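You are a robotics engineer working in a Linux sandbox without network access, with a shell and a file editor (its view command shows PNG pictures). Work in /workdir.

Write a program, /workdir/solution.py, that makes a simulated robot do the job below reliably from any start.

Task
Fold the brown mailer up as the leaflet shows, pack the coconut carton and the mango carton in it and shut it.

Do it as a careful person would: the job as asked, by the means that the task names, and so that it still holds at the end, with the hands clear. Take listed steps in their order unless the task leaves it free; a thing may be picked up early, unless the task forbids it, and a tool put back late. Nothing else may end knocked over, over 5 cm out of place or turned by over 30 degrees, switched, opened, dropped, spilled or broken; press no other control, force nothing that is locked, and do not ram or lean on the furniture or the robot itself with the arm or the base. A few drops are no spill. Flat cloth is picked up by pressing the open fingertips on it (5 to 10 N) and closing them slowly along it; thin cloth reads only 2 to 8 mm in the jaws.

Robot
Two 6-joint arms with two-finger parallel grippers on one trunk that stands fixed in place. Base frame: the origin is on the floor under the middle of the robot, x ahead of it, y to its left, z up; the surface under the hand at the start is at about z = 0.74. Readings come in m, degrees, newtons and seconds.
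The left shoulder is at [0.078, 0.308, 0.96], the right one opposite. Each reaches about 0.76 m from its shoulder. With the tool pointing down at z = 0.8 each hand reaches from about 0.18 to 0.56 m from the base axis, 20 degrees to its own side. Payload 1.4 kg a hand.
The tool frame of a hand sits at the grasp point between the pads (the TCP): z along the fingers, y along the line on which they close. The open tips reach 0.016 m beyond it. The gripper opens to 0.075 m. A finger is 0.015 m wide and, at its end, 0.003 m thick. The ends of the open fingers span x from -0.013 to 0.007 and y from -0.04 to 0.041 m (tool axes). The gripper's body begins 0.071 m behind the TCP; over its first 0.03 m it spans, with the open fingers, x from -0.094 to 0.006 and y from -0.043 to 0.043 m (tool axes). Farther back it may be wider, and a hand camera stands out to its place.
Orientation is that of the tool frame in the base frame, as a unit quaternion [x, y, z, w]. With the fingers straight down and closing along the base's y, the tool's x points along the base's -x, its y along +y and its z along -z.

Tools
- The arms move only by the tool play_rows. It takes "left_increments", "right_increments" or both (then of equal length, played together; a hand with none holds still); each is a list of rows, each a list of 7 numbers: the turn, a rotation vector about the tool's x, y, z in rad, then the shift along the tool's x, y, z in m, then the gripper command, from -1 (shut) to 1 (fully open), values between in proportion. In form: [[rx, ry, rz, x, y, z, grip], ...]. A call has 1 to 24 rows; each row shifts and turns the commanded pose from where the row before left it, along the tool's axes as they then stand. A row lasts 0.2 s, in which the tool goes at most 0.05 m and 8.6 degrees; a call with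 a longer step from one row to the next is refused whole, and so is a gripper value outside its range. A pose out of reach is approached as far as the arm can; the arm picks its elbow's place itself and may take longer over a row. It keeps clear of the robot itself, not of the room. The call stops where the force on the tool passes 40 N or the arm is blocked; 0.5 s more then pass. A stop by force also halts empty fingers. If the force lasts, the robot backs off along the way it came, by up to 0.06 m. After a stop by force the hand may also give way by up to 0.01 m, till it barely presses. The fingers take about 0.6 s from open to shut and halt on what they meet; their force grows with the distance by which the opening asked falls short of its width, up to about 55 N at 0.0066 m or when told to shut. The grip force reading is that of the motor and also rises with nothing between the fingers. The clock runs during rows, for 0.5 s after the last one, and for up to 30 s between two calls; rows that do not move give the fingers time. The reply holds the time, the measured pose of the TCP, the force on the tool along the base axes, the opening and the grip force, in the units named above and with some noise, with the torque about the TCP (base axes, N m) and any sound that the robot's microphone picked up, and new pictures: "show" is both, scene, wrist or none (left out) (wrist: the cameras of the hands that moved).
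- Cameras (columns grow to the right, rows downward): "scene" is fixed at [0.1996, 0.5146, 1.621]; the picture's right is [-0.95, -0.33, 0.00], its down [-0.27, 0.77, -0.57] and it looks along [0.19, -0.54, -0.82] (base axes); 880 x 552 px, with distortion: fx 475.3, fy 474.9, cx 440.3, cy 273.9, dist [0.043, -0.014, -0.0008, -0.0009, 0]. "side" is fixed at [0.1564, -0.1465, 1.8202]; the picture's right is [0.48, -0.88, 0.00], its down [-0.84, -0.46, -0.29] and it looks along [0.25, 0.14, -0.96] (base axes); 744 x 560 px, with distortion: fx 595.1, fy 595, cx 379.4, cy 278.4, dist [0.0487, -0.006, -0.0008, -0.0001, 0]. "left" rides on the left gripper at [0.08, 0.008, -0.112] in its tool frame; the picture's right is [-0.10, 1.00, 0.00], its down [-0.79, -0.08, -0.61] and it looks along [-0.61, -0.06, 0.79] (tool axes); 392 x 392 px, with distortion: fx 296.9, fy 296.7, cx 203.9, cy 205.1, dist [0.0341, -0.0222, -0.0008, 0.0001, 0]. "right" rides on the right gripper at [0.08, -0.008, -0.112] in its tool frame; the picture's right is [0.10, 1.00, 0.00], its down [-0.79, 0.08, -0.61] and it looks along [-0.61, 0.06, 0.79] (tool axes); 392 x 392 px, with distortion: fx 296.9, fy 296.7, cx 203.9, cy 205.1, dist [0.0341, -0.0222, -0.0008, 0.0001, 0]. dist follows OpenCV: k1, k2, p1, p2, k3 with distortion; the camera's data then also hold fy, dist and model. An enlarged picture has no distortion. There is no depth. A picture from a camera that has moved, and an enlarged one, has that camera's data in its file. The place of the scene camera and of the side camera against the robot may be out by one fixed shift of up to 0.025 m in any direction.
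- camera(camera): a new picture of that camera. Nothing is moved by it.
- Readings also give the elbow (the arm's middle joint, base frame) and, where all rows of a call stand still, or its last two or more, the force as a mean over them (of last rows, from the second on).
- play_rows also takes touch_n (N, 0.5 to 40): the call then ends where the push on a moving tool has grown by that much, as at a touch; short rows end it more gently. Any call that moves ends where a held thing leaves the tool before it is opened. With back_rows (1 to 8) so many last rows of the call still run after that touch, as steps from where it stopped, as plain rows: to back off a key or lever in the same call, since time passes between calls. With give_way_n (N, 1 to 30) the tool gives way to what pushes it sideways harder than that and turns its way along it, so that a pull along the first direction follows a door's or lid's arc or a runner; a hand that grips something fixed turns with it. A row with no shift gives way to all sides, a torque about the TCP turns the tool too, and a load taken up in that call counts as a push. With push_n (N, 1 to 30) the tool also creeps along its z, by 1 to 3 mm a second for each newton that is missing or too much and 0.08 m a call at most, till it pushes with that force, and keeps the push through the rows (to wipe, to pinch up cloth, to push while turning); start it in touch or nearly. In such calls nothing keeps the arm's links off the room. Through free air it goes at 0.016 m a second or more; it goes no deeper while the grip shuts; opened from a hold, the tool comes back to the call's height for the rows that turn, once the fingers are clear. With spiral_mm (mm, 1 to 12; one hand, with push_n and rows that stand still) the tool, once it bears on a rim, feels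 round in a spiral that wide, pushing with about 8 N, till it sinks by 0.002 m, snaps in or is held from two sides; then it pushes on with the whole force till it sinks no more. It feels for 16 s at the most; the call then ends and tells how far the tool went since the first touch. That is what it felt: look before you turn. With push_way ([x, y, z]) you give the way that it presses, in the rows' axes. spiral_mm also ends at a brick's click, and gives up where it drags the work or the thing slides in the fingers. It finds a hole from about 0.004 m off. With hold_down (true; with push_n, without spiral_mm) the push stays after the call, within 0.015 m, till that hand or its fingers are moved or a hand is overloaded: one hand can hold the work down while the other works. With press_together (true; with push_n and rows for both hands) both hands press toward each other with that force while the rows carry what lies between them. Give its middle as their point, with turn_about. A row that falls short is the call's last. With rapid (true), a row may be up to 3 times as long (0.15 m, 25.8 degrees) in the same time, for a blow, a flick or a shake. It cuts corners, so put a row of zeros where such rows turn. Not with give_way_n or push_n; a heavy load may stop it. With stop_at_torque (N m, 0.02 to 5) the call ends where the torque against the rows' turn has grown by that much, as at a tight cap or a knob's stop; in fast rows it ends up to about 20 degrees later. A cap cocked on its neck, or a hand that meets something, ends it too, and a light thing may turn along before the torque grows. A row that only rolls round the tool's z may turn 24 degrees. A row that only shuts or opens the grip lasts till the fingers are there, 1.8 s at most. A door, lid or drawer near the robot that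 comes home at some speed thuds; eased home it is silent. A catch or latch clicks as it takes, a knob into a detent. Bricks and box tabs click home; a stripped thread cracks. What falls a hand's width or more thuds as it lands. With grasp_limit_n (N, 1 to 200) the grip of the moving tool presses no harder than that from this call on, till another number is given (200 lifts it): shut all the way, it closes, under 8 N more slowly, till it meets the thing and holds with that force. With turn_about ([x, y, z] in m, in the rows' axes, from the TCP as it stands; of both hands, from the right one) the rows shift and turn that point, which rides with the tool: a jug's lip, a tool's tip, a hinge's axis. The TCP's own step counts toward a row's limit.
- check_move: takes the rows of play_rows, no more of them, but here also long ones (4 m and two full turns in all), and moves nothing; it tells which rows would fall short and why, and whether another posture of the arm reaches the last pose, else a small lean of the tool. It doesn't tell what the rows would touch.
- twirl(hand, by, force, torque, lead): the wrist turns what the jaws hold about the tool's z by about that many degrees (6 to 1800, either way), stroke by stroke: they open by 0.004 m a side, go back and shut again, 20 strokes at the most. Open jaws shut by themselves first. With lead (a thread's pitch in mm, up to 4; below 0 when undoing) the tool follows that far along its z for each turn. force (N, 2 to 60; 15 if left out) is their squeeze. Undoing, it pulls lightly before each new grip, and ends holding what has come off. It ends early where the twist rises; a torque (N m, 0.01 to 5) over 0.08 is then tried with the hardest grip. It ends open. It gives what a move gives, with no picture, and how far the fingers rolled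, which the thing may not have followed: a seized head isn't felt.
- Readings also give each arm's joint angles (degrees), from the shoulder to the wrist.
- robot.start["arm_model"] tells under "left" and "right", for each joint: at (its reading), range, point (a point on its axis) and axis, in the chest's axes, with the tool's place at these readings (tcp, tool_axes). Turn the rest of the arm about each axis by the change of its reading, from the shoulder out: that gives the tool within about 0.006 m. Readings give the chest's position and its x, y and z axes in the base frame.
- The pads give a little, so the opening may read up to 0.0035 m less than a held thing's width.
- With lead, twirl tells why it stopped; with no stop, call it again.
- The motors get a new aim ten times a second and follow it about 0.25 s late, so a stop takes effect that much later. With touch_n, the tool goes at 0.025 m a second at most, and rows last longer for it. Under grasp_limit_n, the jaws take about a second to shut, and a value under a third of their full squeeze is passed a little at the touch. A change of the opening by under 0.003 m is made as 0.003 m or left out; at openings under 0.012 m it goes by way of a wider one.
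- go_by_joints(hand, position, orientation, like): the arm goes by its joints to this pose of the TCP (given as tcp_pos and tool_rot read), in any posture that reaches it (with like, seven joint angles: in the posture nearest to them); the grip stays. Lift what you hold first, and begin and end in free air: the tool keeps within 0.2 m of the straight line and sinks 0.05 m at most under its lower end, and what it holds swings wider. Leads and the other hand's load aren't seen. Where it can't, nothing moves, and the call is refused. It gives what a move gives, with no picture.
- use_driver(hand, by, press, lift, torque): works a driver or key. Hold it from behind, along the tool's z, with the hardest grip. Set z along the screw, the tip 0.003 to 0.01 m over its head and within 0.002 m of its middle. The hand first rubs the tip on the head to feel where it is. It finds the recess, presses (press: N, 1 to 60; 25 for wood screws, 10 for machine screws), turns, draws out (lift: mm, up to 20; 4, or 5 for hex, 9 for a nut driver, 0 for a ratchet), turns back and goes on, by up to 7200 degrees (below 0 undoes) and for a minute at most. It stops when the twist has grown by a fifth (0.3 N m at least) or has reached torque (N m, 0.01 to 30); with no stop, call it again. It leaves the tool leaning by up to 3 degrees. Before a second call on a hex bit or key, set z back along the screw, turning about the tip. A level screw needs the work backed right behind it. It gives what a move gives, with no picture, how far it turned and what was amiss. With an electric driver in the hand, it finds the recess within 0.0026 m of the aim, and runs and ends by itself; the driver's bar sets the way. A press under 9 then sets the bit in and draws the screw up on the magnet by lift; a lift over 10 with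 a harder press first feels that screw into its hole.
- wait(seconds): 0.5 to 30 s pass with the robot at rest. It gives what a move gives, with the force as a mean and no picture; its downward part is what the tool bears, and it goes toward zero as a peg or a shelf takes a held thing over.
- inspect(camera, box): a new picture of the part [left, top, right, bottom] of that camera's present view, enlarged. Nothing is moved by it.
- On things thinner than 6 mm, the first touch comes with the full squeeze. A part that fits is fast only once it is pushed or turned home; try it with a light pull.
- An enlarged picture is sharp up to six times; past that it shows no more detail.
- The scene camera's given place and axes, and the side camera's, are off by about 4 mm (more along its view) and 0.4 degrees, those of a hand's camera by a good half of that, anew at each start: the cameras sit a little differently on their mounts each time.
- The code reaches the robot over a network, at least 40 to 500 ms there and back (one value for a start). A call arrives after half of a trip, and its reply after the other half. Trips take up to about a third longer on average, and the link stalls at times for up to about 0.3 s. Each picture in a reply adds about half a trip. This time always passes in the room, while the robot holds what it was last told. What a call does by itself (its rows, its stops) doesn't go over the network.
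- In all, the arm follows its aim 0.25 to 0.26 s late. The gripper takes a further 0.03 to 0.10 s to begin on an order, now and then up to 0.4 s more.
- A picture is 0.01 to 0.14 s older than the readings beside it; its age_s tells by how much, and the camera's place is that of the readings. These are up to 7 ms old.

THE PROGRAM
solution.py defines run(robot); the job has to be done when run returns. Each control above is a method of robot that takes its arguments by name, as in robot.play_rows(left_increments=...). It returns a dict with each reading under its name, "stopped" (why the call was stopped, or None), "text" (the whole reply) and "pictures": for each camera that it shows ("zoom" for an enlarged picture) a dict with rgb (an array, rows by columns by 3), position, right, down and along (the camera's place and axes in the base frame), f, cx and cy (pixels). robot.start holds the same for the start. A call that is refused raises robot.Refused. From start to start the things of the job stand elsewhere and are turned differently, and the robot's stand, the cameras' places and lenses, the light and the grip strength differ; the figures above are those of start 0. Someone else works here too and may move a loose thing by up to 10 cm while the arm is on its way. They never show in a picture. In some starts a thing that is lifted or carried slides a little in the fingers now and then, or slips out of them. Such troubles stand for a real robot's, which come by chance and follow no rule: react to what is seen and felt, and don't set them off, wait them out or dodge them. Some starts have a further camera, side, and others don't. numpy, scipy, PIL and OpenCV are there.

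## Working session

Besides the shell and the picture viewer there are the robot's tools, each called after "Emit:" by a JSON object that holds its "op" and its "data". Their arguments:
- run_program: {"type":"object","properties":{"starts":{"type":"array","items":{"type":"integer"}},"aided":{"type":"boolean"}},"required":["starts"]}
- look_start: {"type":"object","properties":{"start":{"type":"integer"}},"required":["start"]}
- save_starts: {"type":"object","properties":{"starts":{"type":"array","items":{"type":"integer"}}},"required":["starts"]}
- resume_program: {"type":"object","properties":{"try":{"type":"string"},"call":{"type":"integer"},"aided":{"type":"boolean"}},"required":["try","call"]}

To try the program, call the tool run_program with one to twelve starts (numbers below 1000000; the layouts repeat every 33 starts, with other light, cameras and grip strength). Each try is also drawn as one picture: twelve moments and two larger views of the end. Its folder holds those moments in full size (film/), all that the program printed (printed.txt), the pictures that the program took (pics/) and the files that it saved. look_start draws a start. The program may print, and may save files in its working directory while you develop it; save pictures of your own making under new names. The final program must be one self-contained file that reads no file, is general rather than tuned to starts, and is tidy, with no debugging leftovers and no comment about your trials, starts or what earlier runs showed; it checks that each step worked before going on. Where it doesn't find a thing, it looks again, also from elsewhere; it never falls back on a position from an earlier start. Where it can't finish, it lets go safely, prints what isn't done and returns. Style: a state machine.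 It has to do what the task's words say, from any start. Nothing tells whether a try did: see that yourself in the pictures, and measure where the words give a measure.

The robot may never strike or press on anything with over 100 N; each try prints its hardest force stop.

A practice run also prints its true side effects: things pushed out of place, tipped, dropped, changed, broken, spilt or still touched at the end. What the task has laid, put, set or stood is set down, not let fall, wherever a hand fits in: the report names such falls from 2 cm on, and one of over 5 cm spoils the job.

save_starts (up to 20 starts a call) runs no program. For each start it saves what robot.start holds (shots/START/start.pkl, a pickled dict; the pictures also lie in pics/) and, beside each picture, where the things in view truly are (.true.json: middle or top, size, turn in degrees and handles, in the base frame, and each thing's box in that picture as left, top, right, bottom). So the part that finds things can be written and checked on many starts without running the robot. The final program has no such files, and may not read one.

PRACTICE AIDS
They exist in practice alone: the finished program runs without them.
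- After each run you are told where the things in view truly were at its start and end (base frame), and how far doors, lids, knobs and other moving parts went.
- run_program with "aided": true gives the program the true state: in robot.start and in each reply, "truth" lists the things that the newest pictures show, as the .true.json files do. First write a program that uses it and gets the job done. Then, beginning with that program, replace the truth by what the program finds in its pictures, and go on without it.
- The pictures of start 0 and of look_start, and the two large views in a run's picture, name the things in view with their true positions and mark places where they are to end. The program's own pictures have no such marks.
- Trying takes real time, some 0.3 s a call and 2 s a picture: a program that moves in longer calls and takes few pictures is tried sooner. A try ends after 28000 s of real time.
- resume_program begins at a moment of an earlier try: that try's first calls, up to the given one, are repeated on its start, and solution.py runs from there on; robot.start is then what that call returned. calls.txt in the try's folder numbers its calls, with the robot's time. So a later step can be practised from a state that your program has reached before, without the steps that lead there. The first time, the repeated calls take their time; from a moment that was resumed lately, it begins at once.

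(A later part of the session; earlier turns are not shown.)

```bash
cd /workdir; ls; wc -l src/*.py dev/*.py; cat src/a_base.py
```

```text
dev
pics
runs
shots
solution.py
src
start0
  267 src/a_base.py
  200 src/b_see.py
   84 src/c_fold.py
   66 src/d_job.py
    8 dev/build.py
   45 dev/dry.py
   79 dev/geo.py
  106 dev/harness.py
  104 dev/lib0.py
  110 dev/model.py
   12 dev/sheet.py
   18 dev/util.py
   69 dev/wfit.py
 1168 total
"""Fold a roll-end mailer from its flat blank, pack two cartons in it and shut it.

Lengths are in mm and angles in degrees. "World" is the base frame with z counted
from the table top. The mailer's own frame has u to its right, v toward its lid, z up.
"""
import cv2
import numpy as np
from scipy.ndimage import map_coordinates
from scipy.optimize import least_squares
from scipy.spatial.transform import Rotation

TABLE = np.array([0.0, 0.0, 740.0])
UP = np.array([0.0, 0.0, 1.0])
FINGER = 16.0           # fingertips beyond the TCP
OPEN = 75.0             # widest opening of the jaws


class Failed(Exception):
    """A step could not be done."""


# ---------------------------------------------------------------- geometry

def sind(a):
    return np.sin(np.radians(a))


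def cosd(a):
    return np.cos(np.radians(a))


def wrap(a):
    return (a + 180.0) % 360.0 - 180.0


def unit(v):
    v = np.asarray(v, float)
    return v / np.linalg.norm(v)


def rotation(vector):
    return Rotation.from_rotvec(vector).as_matrix()


def rotvec(matrix):
    return Rotation.from_matrix(matrix).as_rotvec()


def spin(axis, angle):
    return rotation(unit(axis) * np.radians(angle))


def heading(azimuth):
    return np.array([cosd(azimuth), sind(azimuth), 0.0])


def attitude(camera, lean=0.0, toward=0.0):
    """Tool axes: fingers down with the hand's camera at one azimuth, then leant toward another."""
    x = heading(camera)
    upright = np.stack([x, np.cross(-UP, x), -UP], axis=1)
    return spin(heading(toward + 90), lean) @ upright


class Frame:
    """A place on the table and a turn about the vertical."""

    def __init__(self, x, y, yaw):
        self.x, self.y, self.yaw = float(x), float(y), float(wrap(yaw))
        self.origin = np.array([self.x, self.y, 0.0])
        self.axes = spin(UP, yaw)

    def world(self, points):
        return self.origin + np.asarray(points, float) @ self.axes.T

    def local(self, points):
        return (np.asarray(points, float) - self.origin) @ self.axes


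# ---------------------------------------------------------------- arms

JOINT_RANGE = np.array([[-148, 173], [-88, 118], [2, 175], [-88, 88], [2, 178], [-118, 118]], float)
LINK_MASS = (1.0, 0.9, 0.45, 0.35, 0.7)
LENS = np.array([80.0, 0.0, -128.0])    # hand camera from the fingertips, tool axes
# Spread of the unknowns in an arm's error model: joint offsets, sag of four joints under
# their load, shift and tilt of the arm's mount, turn and shift of the camera's mount.
ARM_SPREAD = np.array([0.05] * 6 + [0.002, 0.002, 0.015, 0.02] + [10, 6, 5] + [0.012] * 2
                      + [0.006] * 3 + [2.0] * 3)
ARM_TERMS = 15


def posture(side, tip, axes):
    """The joints (point, axis) of an arm that holds this pose, and its room to the nearest limit."""
    upper, fore = 264.0, 252.2
    base = np.array([60.0, -300.0 * side, 220.0])
    along = axes[:, 2]
    wrist = tip - axes @ [44.0, 0.0, 165.7 + FINGER]
    azimuth = np.degrees(np.arctan2(*(wrist - base)[1::-1]))
    out, across = heading(azimuth), heading(azimuth + 90)

    def ray(angle):
        return out * sind(angle) + UP * cosd(angle)

    pitch = np.degrees(np.arctan2(along @ out, along[2])) % 360
    zero_x = np.cross(across, ray(pitch))
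    roll = np.degrees(np.arctan2(axes[:, 0] @ np.cross(along, zero_x), axes[:, 0] @ zero_x))
    shoulder, knuckle = base + 20 * out, wrist - 74 * ray(pitch)
    span = knuckle - shoulder
    reach = np.linalg.norm(span)
    bend = np.degrees(np.arccos(np.clip((reach ** 2 - upper ** 2 - fore ** 2) / (2 * upper * fore), -1, 1)))
    lift = np.degrees(np.arctan2(span @ out, span[2]) - np.arctan2(fore * sind(bend), upper + fore * cosd(bend)))
    angles = np.array([azimuth * side, lift, bend + 13.8, pitch - lift - bend - 13.8,
                       np.degrees(np.arccos(np.clip(along @ across, -1, 1))), roll])
    room = min((angles - JOINT_RANGE[:, 0]).min(), (JOINT_RANGE[:, 1] - angles).min(),
               (upper + fore - reach) / 2)
    joints = [(base, UP), (shoulder, across), (shoulder + upper * ray(lift), across),
              (knuckle, across), (wrist, ray(pitch - 90)), (wrist, along)]
    return joints, room


def error_terms(side, tip, axes):
    """How each unknown of the error model turns (rad) and shifts the hand at its fingertips."""
    joints, _ = posture(side, tip, axes)

    def twist(point, axis):
        return np.r_[axis, np.cross(axis, tip - point)]

    points = [point for point, _ in joints[1:5]]
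    centres = [(a + b) / 2 for a, b in zip(points, points[1:])] + [points[3], points[3] + 70 * axes[:, 2]]
    terms = [twist(*joint) for joint in joints]
    for j in range(1, 5):
        point, axis = joints[j]
        load = sum(np.cross(c - point, -9.8e-3 * m * UP) @ axis
                   for m, c in list(zip(LINK_MASS, centres))[j - 1:])
        terms.append(terms[j] * load)
    terms += [np.r_[0, 0, 0, e] for e in np.eye(3)]
    terms += [twist(joints[0][0], e) for e in np.eye(3)[:2]]
    terms += [twist(tip + axes @ LENS, e) for e in axes.T]
    terms += [np.r_[0, 0, 0, e] for e in axes.T]
    return np.array(terms).T


class Link:
    """The robot and its latest readings."""

    def __init__(self, robot):
        self.robot = robot
        self.readings = dict(robot.start)

    def call(self, name, **arguments):
        reply = getattr(self.robot, name)(**arguments)
        self.readings.update(reply)
        return reply


class Arm:
    """One arm, moved by the true place of the point between its fingertips."""

    def __init__(self, link, name):
        self.link, self.name = link, name
        self.side = 1 if name == "right" else -1
        self.model = np.zeros(len(ARM_SPREAD))
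        self.aim = self.reading()
        self.opening = self.gap()

    def reading(self):
        axes = Rotation.from_quat(self.link.readings[self.name + "_tool_rot"]).as_matrix()
        tcp = np.array(self.link.readings[self.name + "_tcp_pos"]) * 1000 - TABLE
        return tcp + FINGER * axes[:, 2], axes

    def gap(self):
        return self.link.readings[self.name + "_finger_gap"] * 1000

    def force(self):
        return np.array(self.link.readings[self.name + "_contact_force"])

    def error(self, tip, axes):
        return error_terms(self.side, tip, axes)[:, :ARM_TERMS] @ self.model[:ARM_TERMS]

    def corrected(self, tip, axes):
        error = self.error(tip, axes)
        return tip + error[3:], rotation(error[:3]) @ axes

    def as_read(self, tip, axes):
        pose = tip, axes
        for _ in range(2):
            error = self.error(*pose)
            pose = tip - error[3:], rotation(-error[:3]) @ axes
        return pose

    def pose(self):
        return self.corrected(*self.reading())

    def target(self):
        return self.corrected(*self.aim)

    def room(self, tip, axes):
        return posture(self.side, *self.as_read(tip, axes))[1]

    def rows(self, way, step):
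        """Rows through the poses (tip, axes, opening) of a way, at most step mm each."""
        rows = []
        tip, axes = self.target()
        for next_tip, next_axes, opening in way:
            turn = rotvec(axes.T @ next_axes)
            count = int(max(np.linalg.norm(next_tip - tip) / step, np.linalg.norm(turn) / 0.12) + 0.999) or 1
            for share in np.arange(1, count + 1) / count:
                pose = self.as_read(tip + share * (next_tip - tip), axes @ rotation(share * turn))
                rows.append(self.row(pose, self.opening + share * (opening - self.opening)))
            tip, axes, self.opening = next_tip, next_axes, opening
        return rows

    def row(self, pose, opening):
        (tip, axes), (next_tip, next_axes) = self.aim, pose
        shift = axes.T @ (next_tip - tip - FINGER * (next_axes[:, 2] - axes[:, 2])) / 1000
        self.aim = pose
        grip = np.clip(2 * opening / OPEN - 1, -1, 1)
        return [float(value) for value in (*rotvec(axes.T @ next_axes), *shift, grip)]

    def rest_rows(self, count):
        return [self.row(self.aim, self.opening) for _ in range(count)]

    def play(self, rows, **options):
        """Plays the rows; tells whether they were stopped."""
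        for first in range(0, len(rows), 24):
            reply = self.link.call("play_rows", **{self.name + "_increments": rows[first:first + 24]}, **options)
            if reply["stopped"]:
                self.aim = self.reading()
                return True
        return False

    def follow(self, way, step=30.0, rest=0, **options):
        return self.play(self.rows(way, step) + self.rest_rows(rest), **options)

    def move(self, tip=None, axes=None, opening=None, **options):
        now_tip, now_axes = self.target()
        return self.follow([(now_tip if tip is None else np.asarray(tip, float),
                             now_axes if axes is None else axes,
                             self.opening if opening is None else opening)], **options)

    def shift(self, by, **options):
        return self.move(self.target()[0] + by, **options)

    def settle(self, within=1.2):
        """In free air, takes up what the soft joints leave between the aim and the hand."""
        goal = self.aim
        for _ in range(3):
            tip, axes = self.reading()
            miss, twist = goal[0] - tip, rotvec(goal[1] @ axes.T)
            if np.linalg.norm(miss) < within and np.linalg.norm(twist) < 0.03:
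                break
            miss *= 0.8 * min(1.0, 20 / np.linalg.norm(miss))
            twist *= 0.6 * min(1.0, 0.1 / max(np.linalg.norm(twist), 1e-9))
            self.play([self.row((goal[0] + miss, rotation(twist) @ goal[1]), self.opening)] + self.rest_rows(1))
            self.aim = goal

    def touch(self, by, force=4.0):
        """Goes slowly by so much, or until it meets something."""
        start, axes = self.aim
        met = self.shift(by, step=5.0, touch_n=force)
        if met:
            way = unit(by)
            self.aim = start + way * ((self.aim[0] - start) @ way), axes
        return met

    def hold_down(self, force):
        self.play(self.rest_rows(5), push_n=force, hold_down=True)
        self.aim = self.reading()
```

```bash
cd /workdir; cat src/b_see.py
```

```text
# ---------------------------------------------------------------- pictures

CARD = 2.6              # thickness of the board
# Edges of the right half of the flat blank against the table, counter-clockwise; then its slots.
BLANK_EDGES = (
    [(11, -120.3), (90.5, -120.3), (90.5, -118.5), (118, -116.5), (142.5, -102), (142.5, -64), (139, -60.4)],
    [(143, -58.4), (157.3, -58.4), (157.3, -54.5), (224.8, -51.2), (224.8, -41)],
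    [(224.8, -19), (224.8, 19)],
    [(224.8, 41), (224.8, 51.2), (157.3, 54.5), (157.3, 58.4), (143, 58.4)],
    [(139, 60.4), (142.5, 64), (142.5, 102), (118, 116.5), (100, 117.8)],
    [(100, 128.5), (110, 136), (120, 146), (128, 157), (136, 170), (136, 205), (82, 224.5), (82, 230.5)],
    [(77, 232), (77, 266), (75, 275), (70, 282), (62, 286), (55, 287), (0, 287)],
    [(84.4, 18), (84.4, 42), (88.9, 42), (88.9, 18), (84.4, 18)],
    [(84.4, -42), (84.4, -18), (88.9, -18), (88.9, -42), (84.4, -42)],
)
# A finger's section: distance from its tip, reach of its slanted side, thickness.
FINGER_SHAPE = ((0, -5, 3), (8, -13, 4), (30, -36, 8), (42, -50, 14), (60, -76, 22), (68, -94, 25), (78, -94, 25))


def edge_samples(lines, step):
    """Points along the lines and their mirror images, with outward normals."""
    points, normals = [], []
    for line in lines:
        for a, b in zip(np.array(line, float), np.array(line[1:], float)):
            count = int(np.linalg.norm(b - a) / step)
            du, dv = unit(b - a)
            for share in (np.arange(count) + 0.5) / max(count, 1):
                u, v = a + share * (b - a)
                points += [(u, v, CARD), (-u, v, CARD)]
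                normals += [(dv, -du, 0), (-dv, -du, 0)]
    return np.array(points), np.array(normals)


BLANK_POINTS, BLANK_NORMALS = edge_samples(BLANK_EDGES, 4.0)


def hand_shape(gap):
    """Convex pieces of a gripper, from its fingertips in tool axes."""
    pieces = [[(x, sign * (gap / 2 + y), -back) for back, slant, thick in pair
               for x in (slant, 6.5) for y in (0, thick)]
              for sign in (1, -1) for pair in zip(FINGER_SHAPE, FINGER_SHAPE[1:])]
    pieces.append([(x, y, z) for x in (-94, 6) for y in (-46, 46) for z in (-117, -78)])
    return np.array(pieces, float)


class Camera:
    """A pinhole camera with distortion; the rows of axes are right, down and along."""

    def __init__(self, origin, axes, lens):
        self.origin, self.axes, self.lens = origin, axes, lens

    @classmethod
    def of(cls, picture):
        lens = (picture["f"], picture.get("fy", picture["f"]), picture["cx"], picture["cy"],
                *picture.get("dist", (0, 0, 0, 0, 0)))
        return cls(np.array(picture["position"]) * 1000 - TABLE,
                   np.array([picture["right"], picture["down"], picture["along"]]), lens)

    def moved(self, change, pivot):
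        turn = rotation(change[:3])
        return Camera(pivot + turn @ (self.origin - pivot) + change[3:], self.axes @ turn.T, self.lens)

    def depth(self, points):
        return (points - self.origin) @ self.axes[2]

    def project(self, points):
        fx, fy, cx, cy, k1, k2, p1, p2, k3 = self.lens
        seen = (points - self.origin) @ self.axes.T
        depth = np.maximum(seen[..., 2], 5.0)
        x, y = seen[..., 0] / depth, seen[..., 1] / depth
        r2 = np.minimum(x * x + y * y, 1.5)
        scale = 1 + r2 * (k1 + r2 * (k2 + r2 * k3))
        return np.stack([fx * (x * scale + 3 * p2 * x * x + 2 * p1 * x * y + p2 * y * y) + cx,
                         fy * (y * scale + 3 * p1 * y * y + 2 * p2 * x * y + p1 * x * x) + cy], axis=-1)


class View:
    """A picture, its camera, and where the robot hides the scene in it."""

    def __init__(self, picture):
        self.rgb = np.asarray(picture["rgb"])
        self.camera = Camera.of(picture)
        self.log = np.log(cv2.GaussianBlur(self.rgb.astype(np.float32), (0, 0), 1.0) + 4)
        red, green, blue = np.moveaxis(self.log, 2, 0)
        self.cardness = 3 * green - red - blue
        self.hidden = np.zeros(self.rgb.shape[:2], np.uint8)

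    def hide(self, pieces, margin):
        mask = np.zeros_like(self.hidden)
        for piece in pieces:
            outline = np.clip(self.camera.project(piece), -5000, 5000).astype(np.int32)
            cv2.fillConvexPoly(mask, cv2.convexHull(outline), 1)
        self.hidden |= cv2.dilate(mask, np.ones((2 * margin + 1,) * 2, np.uint8))

    def sample(self, image, pixels):
        return map_coordinates(image, [pixels[..., 1], pixels[..., 0]], order=1, mode="nearest")

    def clear(self, pixels):
        return map_coordinates(self.hidden, [pixels[..., 1], pixels[..., 0]], order=0, cval=1) == 0


def across_edges(camera, points, normals):
    """Pixels of edge points on the table, and the outward directions across the edges there."""
    pixels = camera.project(points)
    along = camera.project(points + np.cross(UP, normals)) - pixels
    across = along[:, ::-1] * [1, -1] / np.linalg.norm(along, axis=1, keepdims=True)
    outward = np.sign(((camera.project(points + normals) - pixels) * across).sum(axis=1))
    return pixels, across * outward[:, None]


def peak(profiles):
    """Place (in samples, between them too) and height of each row's maximum."""
    index = profiles[:, 1:-1].argmax(axis=1) + 1
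    before, top, after = (profiles[np.arange(len(index)), index + k] for k in (-1, 0, 1))
    return index + np.clip((after - before) / np.maximum(4 * top - 2 * before - 2 * after, 1e-6), -1, 1), top


def fit_outline(view, frame, pivot, start, spread, windows):
    """The change of the camera's pose that lays the flat blank's outline on its picture.

    Returns the change, its information matrix, and how many of how many edge points agree."""
    points, normals = frame.world(BLANK_POINTS), BLANK_NORMALS @ frame.axes.T
    change = np.array(start, float)
    for window in windows:
        camera = view.camera.moved(change, pivot)
        pixels, across = across_edges(camera, points, normals)
        seen = view.clear(pixels) & (camera.depth(points) > 50)
        if seen.sum() < 20:
            return change, np.zeros((6, 6)), 0, 1
        pixels, across = pixels[seen], across[seen]
        offsets = np.arange(-window - 2, window + 2.1, 0.5)
        grid = pixels[:, None] + offsets[:, None] * across[:, None]
        values, clear = view.sample(view.cardness, grid), view.clear(grid)
        place, height = peak((values[:, :-4] - values[:, 4:]) * (clear[:, :-4] & clear[:, 4:]))
        found = height > 0.08
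        edges = (pixels + (offsets[2] + place[:, None] / 2) * across)[found]
        used, across = points[seen][found], across[found]

        def misfit(x):
            off = ((view.camera.moved(x, pivot).project(used) - edges) * across).sum(axis=1)
            return np.r_[off, (x - start) / spread * window / 4]

        fit = least_squares(misfit, change, loss="cauchy", f_scale=window / 6, x_scale=spread)
        change = fit.x
    return change, fit.jac.T @ fit.jac * 2, int((np.abs(fit.fun[:-6]) < 1.2).sum()), int(seen.sum())


def coarse_turn(view, frame, change, pivot, reach):
    """Adds to a camera's change the pan and tilt, of up to reach pixels, that best match the outline."""
    camera = view.camera.moved(change, pivot)
    points = frame.world(BLANK_POINTS)
    pixels, across = across_edges(camera, points, BLANK_NORMALS @ frame.axes.T)
    ahead = camera.depth(points) > 50
    steps = np.arange(-reach, reach + 1, 3)
    slides = np.stack(np.meshgrid(steps, steps), axis=-1).reshape(-1, 1, 2)
    inner, outer = pixels[ahead] - 5 * across[ahead] + slides, pixels[ahead] + 5 * across[ahead] + slides
    contrast = np.clip(view.sample(view.cardness, inner) - view.sample(view.cardness, outer), -0.3, 0.3)
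    right, down = slides[(contrast * view.clear(inner) * view.clear(outer)).sum(axis=1).argmax(), 0]
    turn = (camera.axes[0] * down - camera.axes[1] * right) / camera.lens[0]
    return change + np.r_[turn, np.cross(turn, pivot - camera.origin)]


class Calibration:
    """Both arms' error models and the flat blank's place, from hand-camera pictures of the blank."""

    def __init__(self, arms, frame, doubt):
        self.arms, self.first, self.frame = arms, frame, frame
        self.size = len(ARM_SPREAD)
        self.normal = np.diag(1 / np.r_[ARM_SPREAD, ARM_SPREAD, doubt / 250, doubt, doubt] ** 2)
        self.pull = np.zeros(2 * self.size + 3)
        self.values = self.pull.copy()

    def add(self, arm, view):
        """Takes in one picture; tells whether the blank was recognised in it."""
        tip, axes = arm.reading()
        terms = np.zeros((6, len(self.values)))
        first = self.size * self.arms.index(arm)
        terms[:, first:first + self.size] = error_terms(arm.side, tip, axes)
        terms[:, -3] = -np.r_[UP, np.cross(UP, tip - self.first.origin)]
        terms[3:5, -2:] = -np.eye(2)
        expected = terms @ self.values
        spread = np.array([0.06] * 3 + [10.0] * 3)
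        for start in (expected, coarse_turn(view, self.first, expected, tip, 48)):
            change, information, agree, seen = fit_outline(view, self.first, tip, start, spread,
                                                           (24, 18, 13, 9, 6, 4, 3, 3))
            if agree > max(50, 0.75 * seen):
                break
        else:
            return False
        weight = np.linalg.inv(np.linalg.inv(information) + np.diag([0.0035 ** 2] * 3 + [0.6 ** 2] * 3))
        self.normal += terms.T @ weight @ terms
        self.pull += terms.T @ weight @ change
        self.values = np.linalg.solve(self.normal, self.pull)
        for k, each in enumerate(self.arms):
            each.model = self.values[k * self.size:(k + 1) * self.size]
        yaw, x, y = self.values[-3:]
        self.frame = Frame(self.first.x + x, self.first.y + y, self.first.yaw + np.degrees(yaw))
        return True
```

```bash
cd /workdir; cat src/c_fold.py src/d_job.py; cat dev/harness.py; cat dev/build.py; cat /tmp/e.py
```

```text
# ---------------------------------------------------------------- the mailer's creases

HINGE_Z = CARD / 2
WALL_V, WALL = 56.5, 63.5           # creases of the front and back wall; their height
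EAR_U, EAR = 89.5, 53.0             # creases of the ears; their length
SIDE_U, SIDE = 93.2, 63.1           # creases of the outer side walls; their height
RIM, INNER = 6.7, 62.0              # width of a side wall's top; height of the inner wall
RIGHT, BACK = np.eye(3)[:2]


class Crease:
    """A fold line: a point on it, the way its flap lies at 0 degrees, and the way it rises."""

    def __init__(self, point, out, rise):
        self.point, self.out, self.rise = (np.array(each, float) for each in (point, out, rise))

    def along(self, angle):
        return self.out * cosd(angle) + self.rise * sind(angle)

    def at(self, radius, angle, behind=0.0):
        """A point so far out on the flap, and so far behind its middle plane."""
        return self.point + radius * self.along(angle) - behind * self.along(angle + 90)


def arc(first, last, step=8.0):
    return np.linspace(first, last, int(abs(last - first) / step) + 2)


class Hand:
    """An arm in the mailer's frame, mirrored so that u grows toward that arm's own side."""

    def __init__(self, arm, box):
        self.arm, self.box = arm, box
        self.mirror = np.array([arm.side, 1.0, 1.0])

    def vector(self, direction):
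        return self.box.axes @ (self.mirror * direction)

    def pose(self, point, axes, opening=0.0, finger=None):
        """The pose with the fingertips at a point; with finger, only the one on that side."""
        x, z = self.vector(axes[:, 0]), self.vector(axes[:, 2])
        y = np.cross(z, x)
        tip = self.box.world(self.mirror * point)
        if finger is not None:
            tip = tip - y * np.sign(y @ self.vector(finger)) * opening / 2
        return tip, np.stack([x, y, z], axis=1), opening

    def place(self, finger=None):
        """Where the fingertips are; with finger, only the one on that side."""
        tip, axes = self.arm.pose()
        if finger is not None:
            tip = tip + axes[:, 1] * np.sign(axes[:, 1] @ self.vector(finger)) * self.arm.gap() / 2
        return self.mirror * self.box.local(tip)

    def go(self, point, axes, opening=0.0, finger=None, **options):
        return self.arm.follow([self.pose(point, axes, opening, finger)], **options)

    def come_down(self, point, axes, opening=0.0, finger=None, over=95.0):
        """Goes over a point and sinks to it exactly."""
        self.arm.follow([self.pose([*point[:2], max(over, point[2])], axes, opening, finger)], step=40)
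        self.go(point, axes, opening, finger, step=20, rest=1)
        self.arm.settle()

    def rise(self, to=100.0):
        self.arm.shift(UP * max(0.0, to - self.place()[2]))

    def press(self, u, v, axes, force=14.0):
        """Holds the mailer's floor down with the closed fingertips."""
        self.come_down([u, v, 12], axes)
        self.arm.touch(-25 * UP)
        self.arm.hold_down(force)

    def peel(self, crease, length, axes, opening, on_table=True):
        """Sets one finger's pad against a flap's edge; returns the way that lifts it by friction."""
        start = crease.at(length + 7, 0, -6 if on_table else 10)
        self.come_down(start, axes, opening, crease.out)
        if on_table:
            self.arm.touch(-20 * UP, 3.0)
        behind = (crease.point - self.place(crease.out)) @ crease.rise
        return [self.pose(crease.at(radius, angle, behind), axes, opening, crease.out)
                for radius, angle in ((length - 17, 0), (length - 16, 10), (length - 15, 20), (length - 15, 30),
                                      (length - 15, 42), (length - 16, 54), (length - 18, 66), (length - 20, 78))]


# ---------------------------------------------------------------- the job

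class Job:
    def __init__(self, robot):
        self.link = Link(robot)
        self.arms = [Arm(self.link, "left"), Arm(self.link, "right")]
        self.box = None

    def hands(self, side=1):
        """The hand of that side, and the other."""
        left, right = (Hand(arm, self.box) for arm in self.arms)
        return (right, left) if side > 0 else (left, right)

    def park(self, arm):
        tip = arm.target()[0]
        arm.move([*tip[:2], max(tip[2], 150)])
        arm.move([300, -400 * arm.side, 200], attitude(180), step=45)

    def wrist_view(self, arm):
        picture = self.link.call("camera", camera=arm.name)["pictures"][arm.name]
        view = View(picture)
        tip, axes = arm.reading()
        view.hide(tip + hand_shape(arm.gap()) @ axes.T, 9)
        return view

    def calibrate(self, doubt=20.0):
        calibration = Calibration(self.arms, self.box, doubt)
        for side in (-1, 1):
            for u, v, z, camera, lean, toward in (
                    (110, 0, 130, 270, 0, 0), (30, -110, 70, 0, 12, 270), (40, -10, 70, 0, 15, 270),
                    (100, -50, 60, 0, 45, 0), (130, 85, 60, 270, 12, 0), (90, 30, 70, 270, 40, 275),
                    (215, 0, 60, 270, 12, 0), (130, 0, 80, 270, 60, 345), (80, 0, 70, 270, 25, 270),
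                    (20, 30, 80, 315, 0, 0)):
                hand = self.hands(side)[0]
                hand.go([u, v, z], attitude(camera, lean, toward), OPEN, rest=2)
                calibration.add(hand.arm, self.wrist_view(hand.arm))
                self.box = calibration.frame
            self.park(hand.arm)

    def raise_front_wall(self, over=146):
        hand, holder = self.hands(1)
        holder.press(50, 35, attitude(270))
        crease = Crease([45, -WALL_V, HINGE_Z], -BACK, UP)
        way = hand.peel(crease, WALL, spin(RIGHT, 13) @ attitude(0, 24, 0), 34)
        hand.arm.follow(way[:1], step=5)
        hand.arm.follow(way[1:], step=5)
        axes = spin(RIGHT, 16) @ attitude(0, 24, 0)
        stroke = [hand.pose(crease.at(44, angle, 2), axes, 34, crease.out) for angle in arc(85, over)]
        hand.arm.follow(stroke, step=8, rest=12)
        hand.arm.follow(stroke[::-1] + [hand.pose(crease.at(48, 72, 2), axes, 40, crease.out)], step=8)
        hand.rise()

    def drag(self, arm, spot, camera, frames, force=8.0):
        """Slides the flat blank through the frames with two fingertips pressed on a spot of it."""
        def pose(frame, z):
            return frame.world([*spot, z]), frame.axes @ attitude(camera), OPEN

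        arm.follow([pose(frames[0], 110), pose(frames[0], 14)], rest=1)
        arm.settle(2.0)
        arm.touch(-25 * UP)
        z = arm.target()[0][2]
        arm.follow([pose(frames[0], z)] * 4 + [pose(frame, z) for frame in frames[1:]], step=10, rest=2, push_n=force)
        arm.aim = arm.reading()
        arm.shift(100 * UP)


# ======== DEV HARNESS ========
import pickle, base64, zlib, time as _time
np.set_printoptions(precision=1, suppress=True, linewidth=170)
OUT = {}
def say(*a):
    with open('log.txt', 'a') as f: print(*a, file=f)
def truth(r): return {t['name'].replace('brown mailer', 'm'): t for t in r.get('truth') or []}
SHORT = {'m front wall': 'front', 'm back wall': 'back', 'm lid': 'lid', 'm tuck flap': 'tuck'}
for _n, _s in (('left', 'L'), ('right', 'R')):
    SHORT.update({f'm {_n} outer wall': 'out' + _s, f'm {_n} wall top': 'top' + _s, f'm {_n} inner wall': 'in' + _s,
                  f'm {_n} front ear': 'fe' + _s, f'm {_n} back ear': 'be' + _s, f'm {_n} lid wing': 'w' + _s})
def true_angles(r): return {SHORT.get(k, k): v['now'] for k, v in truth(r).items() if 'now' in v}
def true_frame(r):
    t = truth(r); m = t.get('m')
    if not m: return None
    yaw = m['yaw']
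    for a, b in (('right inner wall', 'left inner wall'), ('right outer wall', 'left outer wall')):
        if 'm ' + a in t and 'm ' + b in t and (a[6] == 'o' or max(abs(v['now']) for k, v in t.items() if 'now' in v) < 1):
            key = 'pivot' if a[6] == 'o' else 'centre'
            d = np.array(t['m ' + a][key]) - t['m ' + b][key]; yaw = np.degrees(np.arctan2(d[1], d[0])); break
    return Frame(m['centre'][0] * 1000, m['centre'][1] * 1000, yaw)
def state_text(r):
    m = truth(r).get('m')
    return ('[%d %d %d %d/%d] ' % (*np.round(np.array(m['centre']) * 1000 - TABLE), m['yaw'], m['tilt']) if m else '') + \
        ' '.join(f'{k}={v:.0f}' for k, v in sorted(true_angles(r).items()) if abs(v) > 1.5)
class Dev:
    job = None; quiet = False; count = 0; last = ''
_call = Link.call
def call(self, name, **kw):
    r = _call(self, name, **kw); Dev.count += 1; job = Dev.job
    if name == 'play_rows' and job is not None:
        for arm in job.arms:
            if arm.name + '_increments' in kw:
                tip, axes = arm.pose(); B = job.box or Frame(0, 0, 0)
                f = lambda v, n=0: ' '.join(f'{x:.{n}f}' for x in v)
                st = state_text(r); snd = [l for l in r['text'].split('\n') if 'sound' in l.lower()]
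                line = f"#{Dev.count} {r['time_s']:.0f}s {arm.name[0]} tip {f(B.local(tip))} |e {f((tip - arm.target()[0]) @ B.axes)} |F {f(arm.force() @ B.axes)} |g {arm.gap():.0f}" + \
                    (' STOP' if r['stopped'] else '') + (' ' + str(r['stopped'])[:70] if r['stopped'] and 'touch_n' not in kw else '') + ' ' + ' '.join(snd)
                if Dev.quiet and not (r['stopped'] and 'touch_n' not in kw) and not snd:
                    with open('full.txt', 'a') as g: print(line, st, file=g)
                    continue
                with open('full.txt', 'a') as g: print(line, st, file=g)
                if len(kw[arm.name + '_increments']) > 2 or st != Dev.last or r['stopped']: say(line, st if st != Dev.last else '')
                Dev.last = st
    return r
Link.call = call
def snap(name, cam='side', at=(0, 20, 40), half=200):
    job = Dev.job
    if DRY: return
    c, size = job.dev_cams[cam]; P = job.box.world(at)
    px = c.project(P); w = half * c.lens[0] / c.depth(P); H, W = size
    box = [max(0, px[0] - w), max(0, px[1] - w * H / W), min(W, px[0] + w), min(H, px[1] + w * H / W)]
    r = job.link.call('inspect', camera=cam, box=[int(b) for b in box])
    keep(name, r['pictures']['zoom']); say('snap', name, state_text(r)); Dev.last = state_text(r)
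def keep(name, picture):
    job = Dev.job
    OUT[name] = dict(picture, truth=job.link.readings.get('truth'), box=job.box and (job.box.x, job.box.y, job.box.yaw),
                     arms=[(a.reading(), a.gap(), a.model.copy()) for a in job.arms])
def pack_state(job):
    robot = job.link.robot; job.link.robot = None; job.link.readings.pop('pictures', None)
    import io
    class P(pickle.Pickler):
        def reducer_override(self, o):
            if isinstance(o, type) and o.__module__ == Job.__module__: return (eval, (o.__name__, 'G'))
            return NotImplemented
    def enc(o, memo={}):
        if isinstance(o, (list, tuple)): return type(o)(enc(x, memo) for x in o)
        if isinstance(o, dict): return {k: enc(v, memo) for k, v in o.items()}
        if type(o).__module__ == Job.__module__:
            if id(o) not in memo:
                memo[id(o)] = d = {'__cls__': type(o).__name__}; d.update(enc(o.__dict__, memo))
            return memo[id(o)]
        return o
    blob = pickle.dumps((enc(job, {}), Dev.count)); job.link.robot = robot
    return blob
def unpack_state(blob, robot):
    memo = {}
    def dec(o):
        if isinstance(o, (list, tuple)): return type(o)(dec(x) for x in o)
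        if isinstance(o, dict):
            if '__cls__' not in o: return {k: dec(v) for k, v in o.items()}
            if id(o) not in memo:
                memo[id(o)] = x = object.__new__(globals()[o['__cls__']])
                x.__dict__.update({k: dec(v) for k, v in o.items() if k != '__cls__'})
            return memo[id(o)]
        return o
    data, Dev.count = pickle.loads(blob); job = dec(data); job.link.robot = robot
    return job
def mark(name):
    if DRY: return
    open(f'ck_{name}.pkl', 'wb').write(pack_state(Dev.job)); say(f'== ck {name} call {Dev.count}')
DRY = False
def dev_job(robot):
    if RESUME: job = unpack_state(zlib.decompress(base64.b64decode(RESUME)), robot)
    else:
        job = Job(robot)
        job.dev_cams = {k: (Camera.of(p), p['rgb'].shape[:2]) for k, p in robot.start.get('pictures', {}).items() if k in ('side', 'scene')}
    Dev.job = job
    return job
def run(robot):
    job = dev_job(robot)
    try: experiment(job)
    except Failed as e: say('FAILED', e)
    finally: pickle.dump(OUT, open('out.pkl', 'wb'))
"""build.py exp.py [run ckname]"""
import sys,glob,base64,zlib,pickle
src=''.join(open(f).read() for f in sorted(glob.glob('/workdir/src/*.py')))
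res='None'
if len(sys.argv)>2:
    d=sorted(glob.glob('/workdir/runs/%s*'%sys.argv[2]))[0]; b=open(f'{d}/ck_{sys.argv[3]}.pkl','rb').read()
    res=repr(base64.b64encode(zlib.compress(b)).decode()); print('resume try',d.split('/')[-1],'call',pickle.loads(b)[1])
open('/workdir/solution.py','w').write(src+open('/workdir/dev/harness.py').read()+'RESUME = '+res+'\n'+open(sys.argv[1]).read())
def between(a,b,n):
    return [Frame(a.x+(b.x-a.x)*t,a.y+(b.y-a.y)*t,a.yaw+wrap(b.yaw-a.yaw)*t) for t in np.linspace(0,1,n)]
def experiment(job):
    job.box = true_frame(job.link.readings)
    Dev.quiet = True
    for arm in job.arms: job.park(arm)
    Dev.quiet = False
    a=job.box
    job.drag(job.arms[0],(-20,0),270,between(a,Frame(a.x,a.y,a.yaw-30),6)); snap('a')
    a=job.box=true_frame(job.link.readings)
    job.drag(job.arms[0],(-125,0),180,between(a,Frame(365,0,-90),8)); snap('b')
    a=job.box=true_frame(job.link.readings)
    job.drag(job.arms[0],(-125,0),180,between(a,Frame(365,0,-90),8)); snap('c')
    job.box=true_frame(job.link.readings)
    Dev.quiet = True
    job.park(job.arms[0])
    _add = Calibration.add
    def add(self, arm, view):
        ok = _add(self, arm, view)
        if not ok: say('calibration picture failed')
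        return ok
    Calibration.add = add
    job.calibrate(0.3); Dev.quiet = False
    say([a.model[:15].round(3).tolist() for a in job.arms]); mark('cal')
    job.raise_front_wall()
    snap('front'); mark('front')
```

```bash
cd /workdir; ls runs; ls runs/014*; cat runs/014*/calls.txt | sed -n 70,100p | cut -c1-260; tail -40 runs/014*/full.txt | cut -c1-200
```

```text
003_start0
004_start0
005_start0
006_start0
007_start0
008_start0
009_start0
010_start0
011_start0
012_start0
013_start20
013_start32
014_start32
calls.txt
ck_cal.pkl
ck_front.pkl
film
film.png
full.txt
log.txt
out.pkl
pics
printed.txt
solution.py
70 125.7 s camera
71 127.4 s play_rows
72 130.1 s play_rows
73 132.9 s play_rows
74 135.0 s play_rows
75 136.2 s play_rows
76 137.4 s play_rows
77 138.6 s play_rows
78 140.3 s play_rows
79 142.1 s play_rows
80 145.8 s play_rows
81 147.8 s play_rows
82 149.0 s play_rows
83 150.3 s play_rows
84 151.5 s play_rows
85 152.5 s play_rows
86 154.8 s play_rows
87 159.1 s play_rows
88 164.2 s play_rows
89 167.3 s play_rows
90 168.3 s play_rows
91 168.7 s inspect
#33 62s l tip -44 -12 68 |e -4 -2 -2 |F -1 -1 -0 |g 75  [354 0 2 -96/0] 
#35 65s l tip -105 -50 55 |e -5 -0 -5 |F 0 -1 1 |g 75  [354 0 2 -96/0] 
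#37 70s l tip -133 84 56 |e -3 -1 -4 |F -0 -4 0 |g 75  [354 0 2 -96/0] 
#39 73s l tip -93 25 64 |e -3 -5 -6 |F 1 2 0 |g 75  [354 0 2 -96/0] 
#41 76s l tip -219 -1 58 |e -4 -1 -2 |F -0 -1 -1 |g 75  [354 0 2 -96/0] 
#43 79s l tip -135 -2 74 |e -5 -2 -6 |F 0 0 1 |g 75  [354 0 2 -96/0] 
#45 83s l tip -82 -1 67 |e -2 -1 -3 |F -1 -2 0 |g 75  [354 0 2 -96/0] 
#47 86s l tip -24 31 76 |e -4 1 -4 |F -3 -3 0 |g 75  [354 0 2 -96/0] 
#49 88s l tip -21 34 139 |e -1 4 -11 |F 1 1 -1 |g 75  [354 0 2 -96/0] 
#50 91s l tip -393 -105 195 |e -1 -6 -5 |F 1 -1 -0 |g 75  [354 0 2 -96/0] 
#51 94s r tip 109 1 127 |e -1 1 -3 |F 2 -1 0 |g 75  [354 0 2 -96/0] 
#53 99s r tip 33 -107 68 |e 3 3 -2 |F -1 1 0 |g 75  [354 0 2 -96/0] 
#55 101s r tip 48 -9 68 |e 8 1 -2 |F 2 -1 -0 |g 75  [354 0 2 -96/0] 
#57 104s r tip 108 -50 55 |e 8 -0 -5 |F -1 0 -1 |g 75  [354 0 2 -96/0] 
#59 109s r tip 138 84 57 |e 8 -1 -3 |F 1 -2 -0 |g 75  [354 0 2 -96/0] 
#61 112s r tip 98 29 64 |e 8 -1 -6 |F -2 1 -1 |g 75  [354 0 2 -96/0] 
#63 115s r tip 222 -4 57 |e 7 -4 -3 |F -0 -2 0 |g 75  [354 0 2 -96/0] 
#65 118s r tip 139 -2 75 |e 9 -2 -5 |F 1 -0 2 |g 75  [354 0 2 -96/0] 
#67 122s r tip 86 1 69 |e 6 1 -1 |F 2 -1 0 |g 75  [354 0 2 -96/0] 
#69 125s r tip 28 36 78 |e 8 6 -2 |F 3 -2 1 |g 75  [354 0 2 -96/0] 
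#71 127s r tip 26 37 141 |e 6 7 -9 |F -0 -1 -2 |g 75  [354 0 2 -96/0] 
#72 130s r tip 411 -18 195 |e 7 -9 -5 |F -1 -2 0 |g 75  [354 0 2 -96/0] 
#73 133s l tip -52 36 90 |e -2 1 -5 |F -0 -2 0 |g 0  [354 0 2 -96/0] 
#74 135s l tip -55 33 8 |e -5 -2 -4 |F -0 -1 1 |g 0  [354 0 2 -96/0] 
#75 136s l tip -53 33 8 |e -7 -3 -7 |F -0 0 -0 |g 0  [354 0 2 -96/0] 
#76 137s l tip -48 40 14 |e -1 3 -1 |F -2 -3 1 |g 0  [354 0 2 -96/0] 
#77 139s l tip -52 33 10 |e -0 1 -0 |F 2 3 -1 |g 0  [354 0 2 -96/0] 
#78 140s l tip -51 34 4 |e -1 -1 17 |F 1 4 4 |g 0 STOP  [354 0 1 -96/0] 
#79 142s l tip -51 33 2 |e -1 -2 -2 |F -2 -1 16 |g 0  [354 0 1 -96/0] 
#80 146s r tip 51 -111 95 |e 6 -0 -4 |F 2 -1 -0 |g 34  [354 0 1 -96/0] 
#81 148s r tip 57 -108 5 |e 12 3 -6 |F 7 -2 18 |g 34  [354 0 1 -96/0] 
#82 149s r tip 42 -107 10 |e 6 6 -5 |F 0 -0 2 |g 34  [354 0 1 -96/0] 
#83 150s r tip 42 -107 11 |e -6 6 -1 |F -2 1 -1 |g 34  [354 0 1 -96/0] 
#84 152s r tip 44 -108 11 |e -3 5 0 |F -1 1 -2 |g 34  [354 0 1 -96/0] 
#85 152s r tip 44 -109 11 |e -1 2 20 |F -1 1 -0 |g 34  [354 0 1 -96/0] 
#86 155s r tip 43 -85 32 |e -2 1 20 |F -0 -1 -2 |g 34  [354 0 1 -96/0] 
#87 159s r tip 44 -43 71 |e -1 1 23 |F 2 -1 -0 |g 34  [354 0 1 -96/0] 
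#88 164s r tip 46 -6 54 |e 1 -1 22 |F 2 -1 1 |g 34  [354 0 1 -96/0] 
#89 167s r tip 41 -55 73 |e -4 -1 22 |F -1 0 -1 |g 40  [354 0 1 -96/0] 
#90 168s r tip 39 -53 100 |e -6 1 22 |F -0 0 -1 |g 40  [354 0 1 -96/0] 
```

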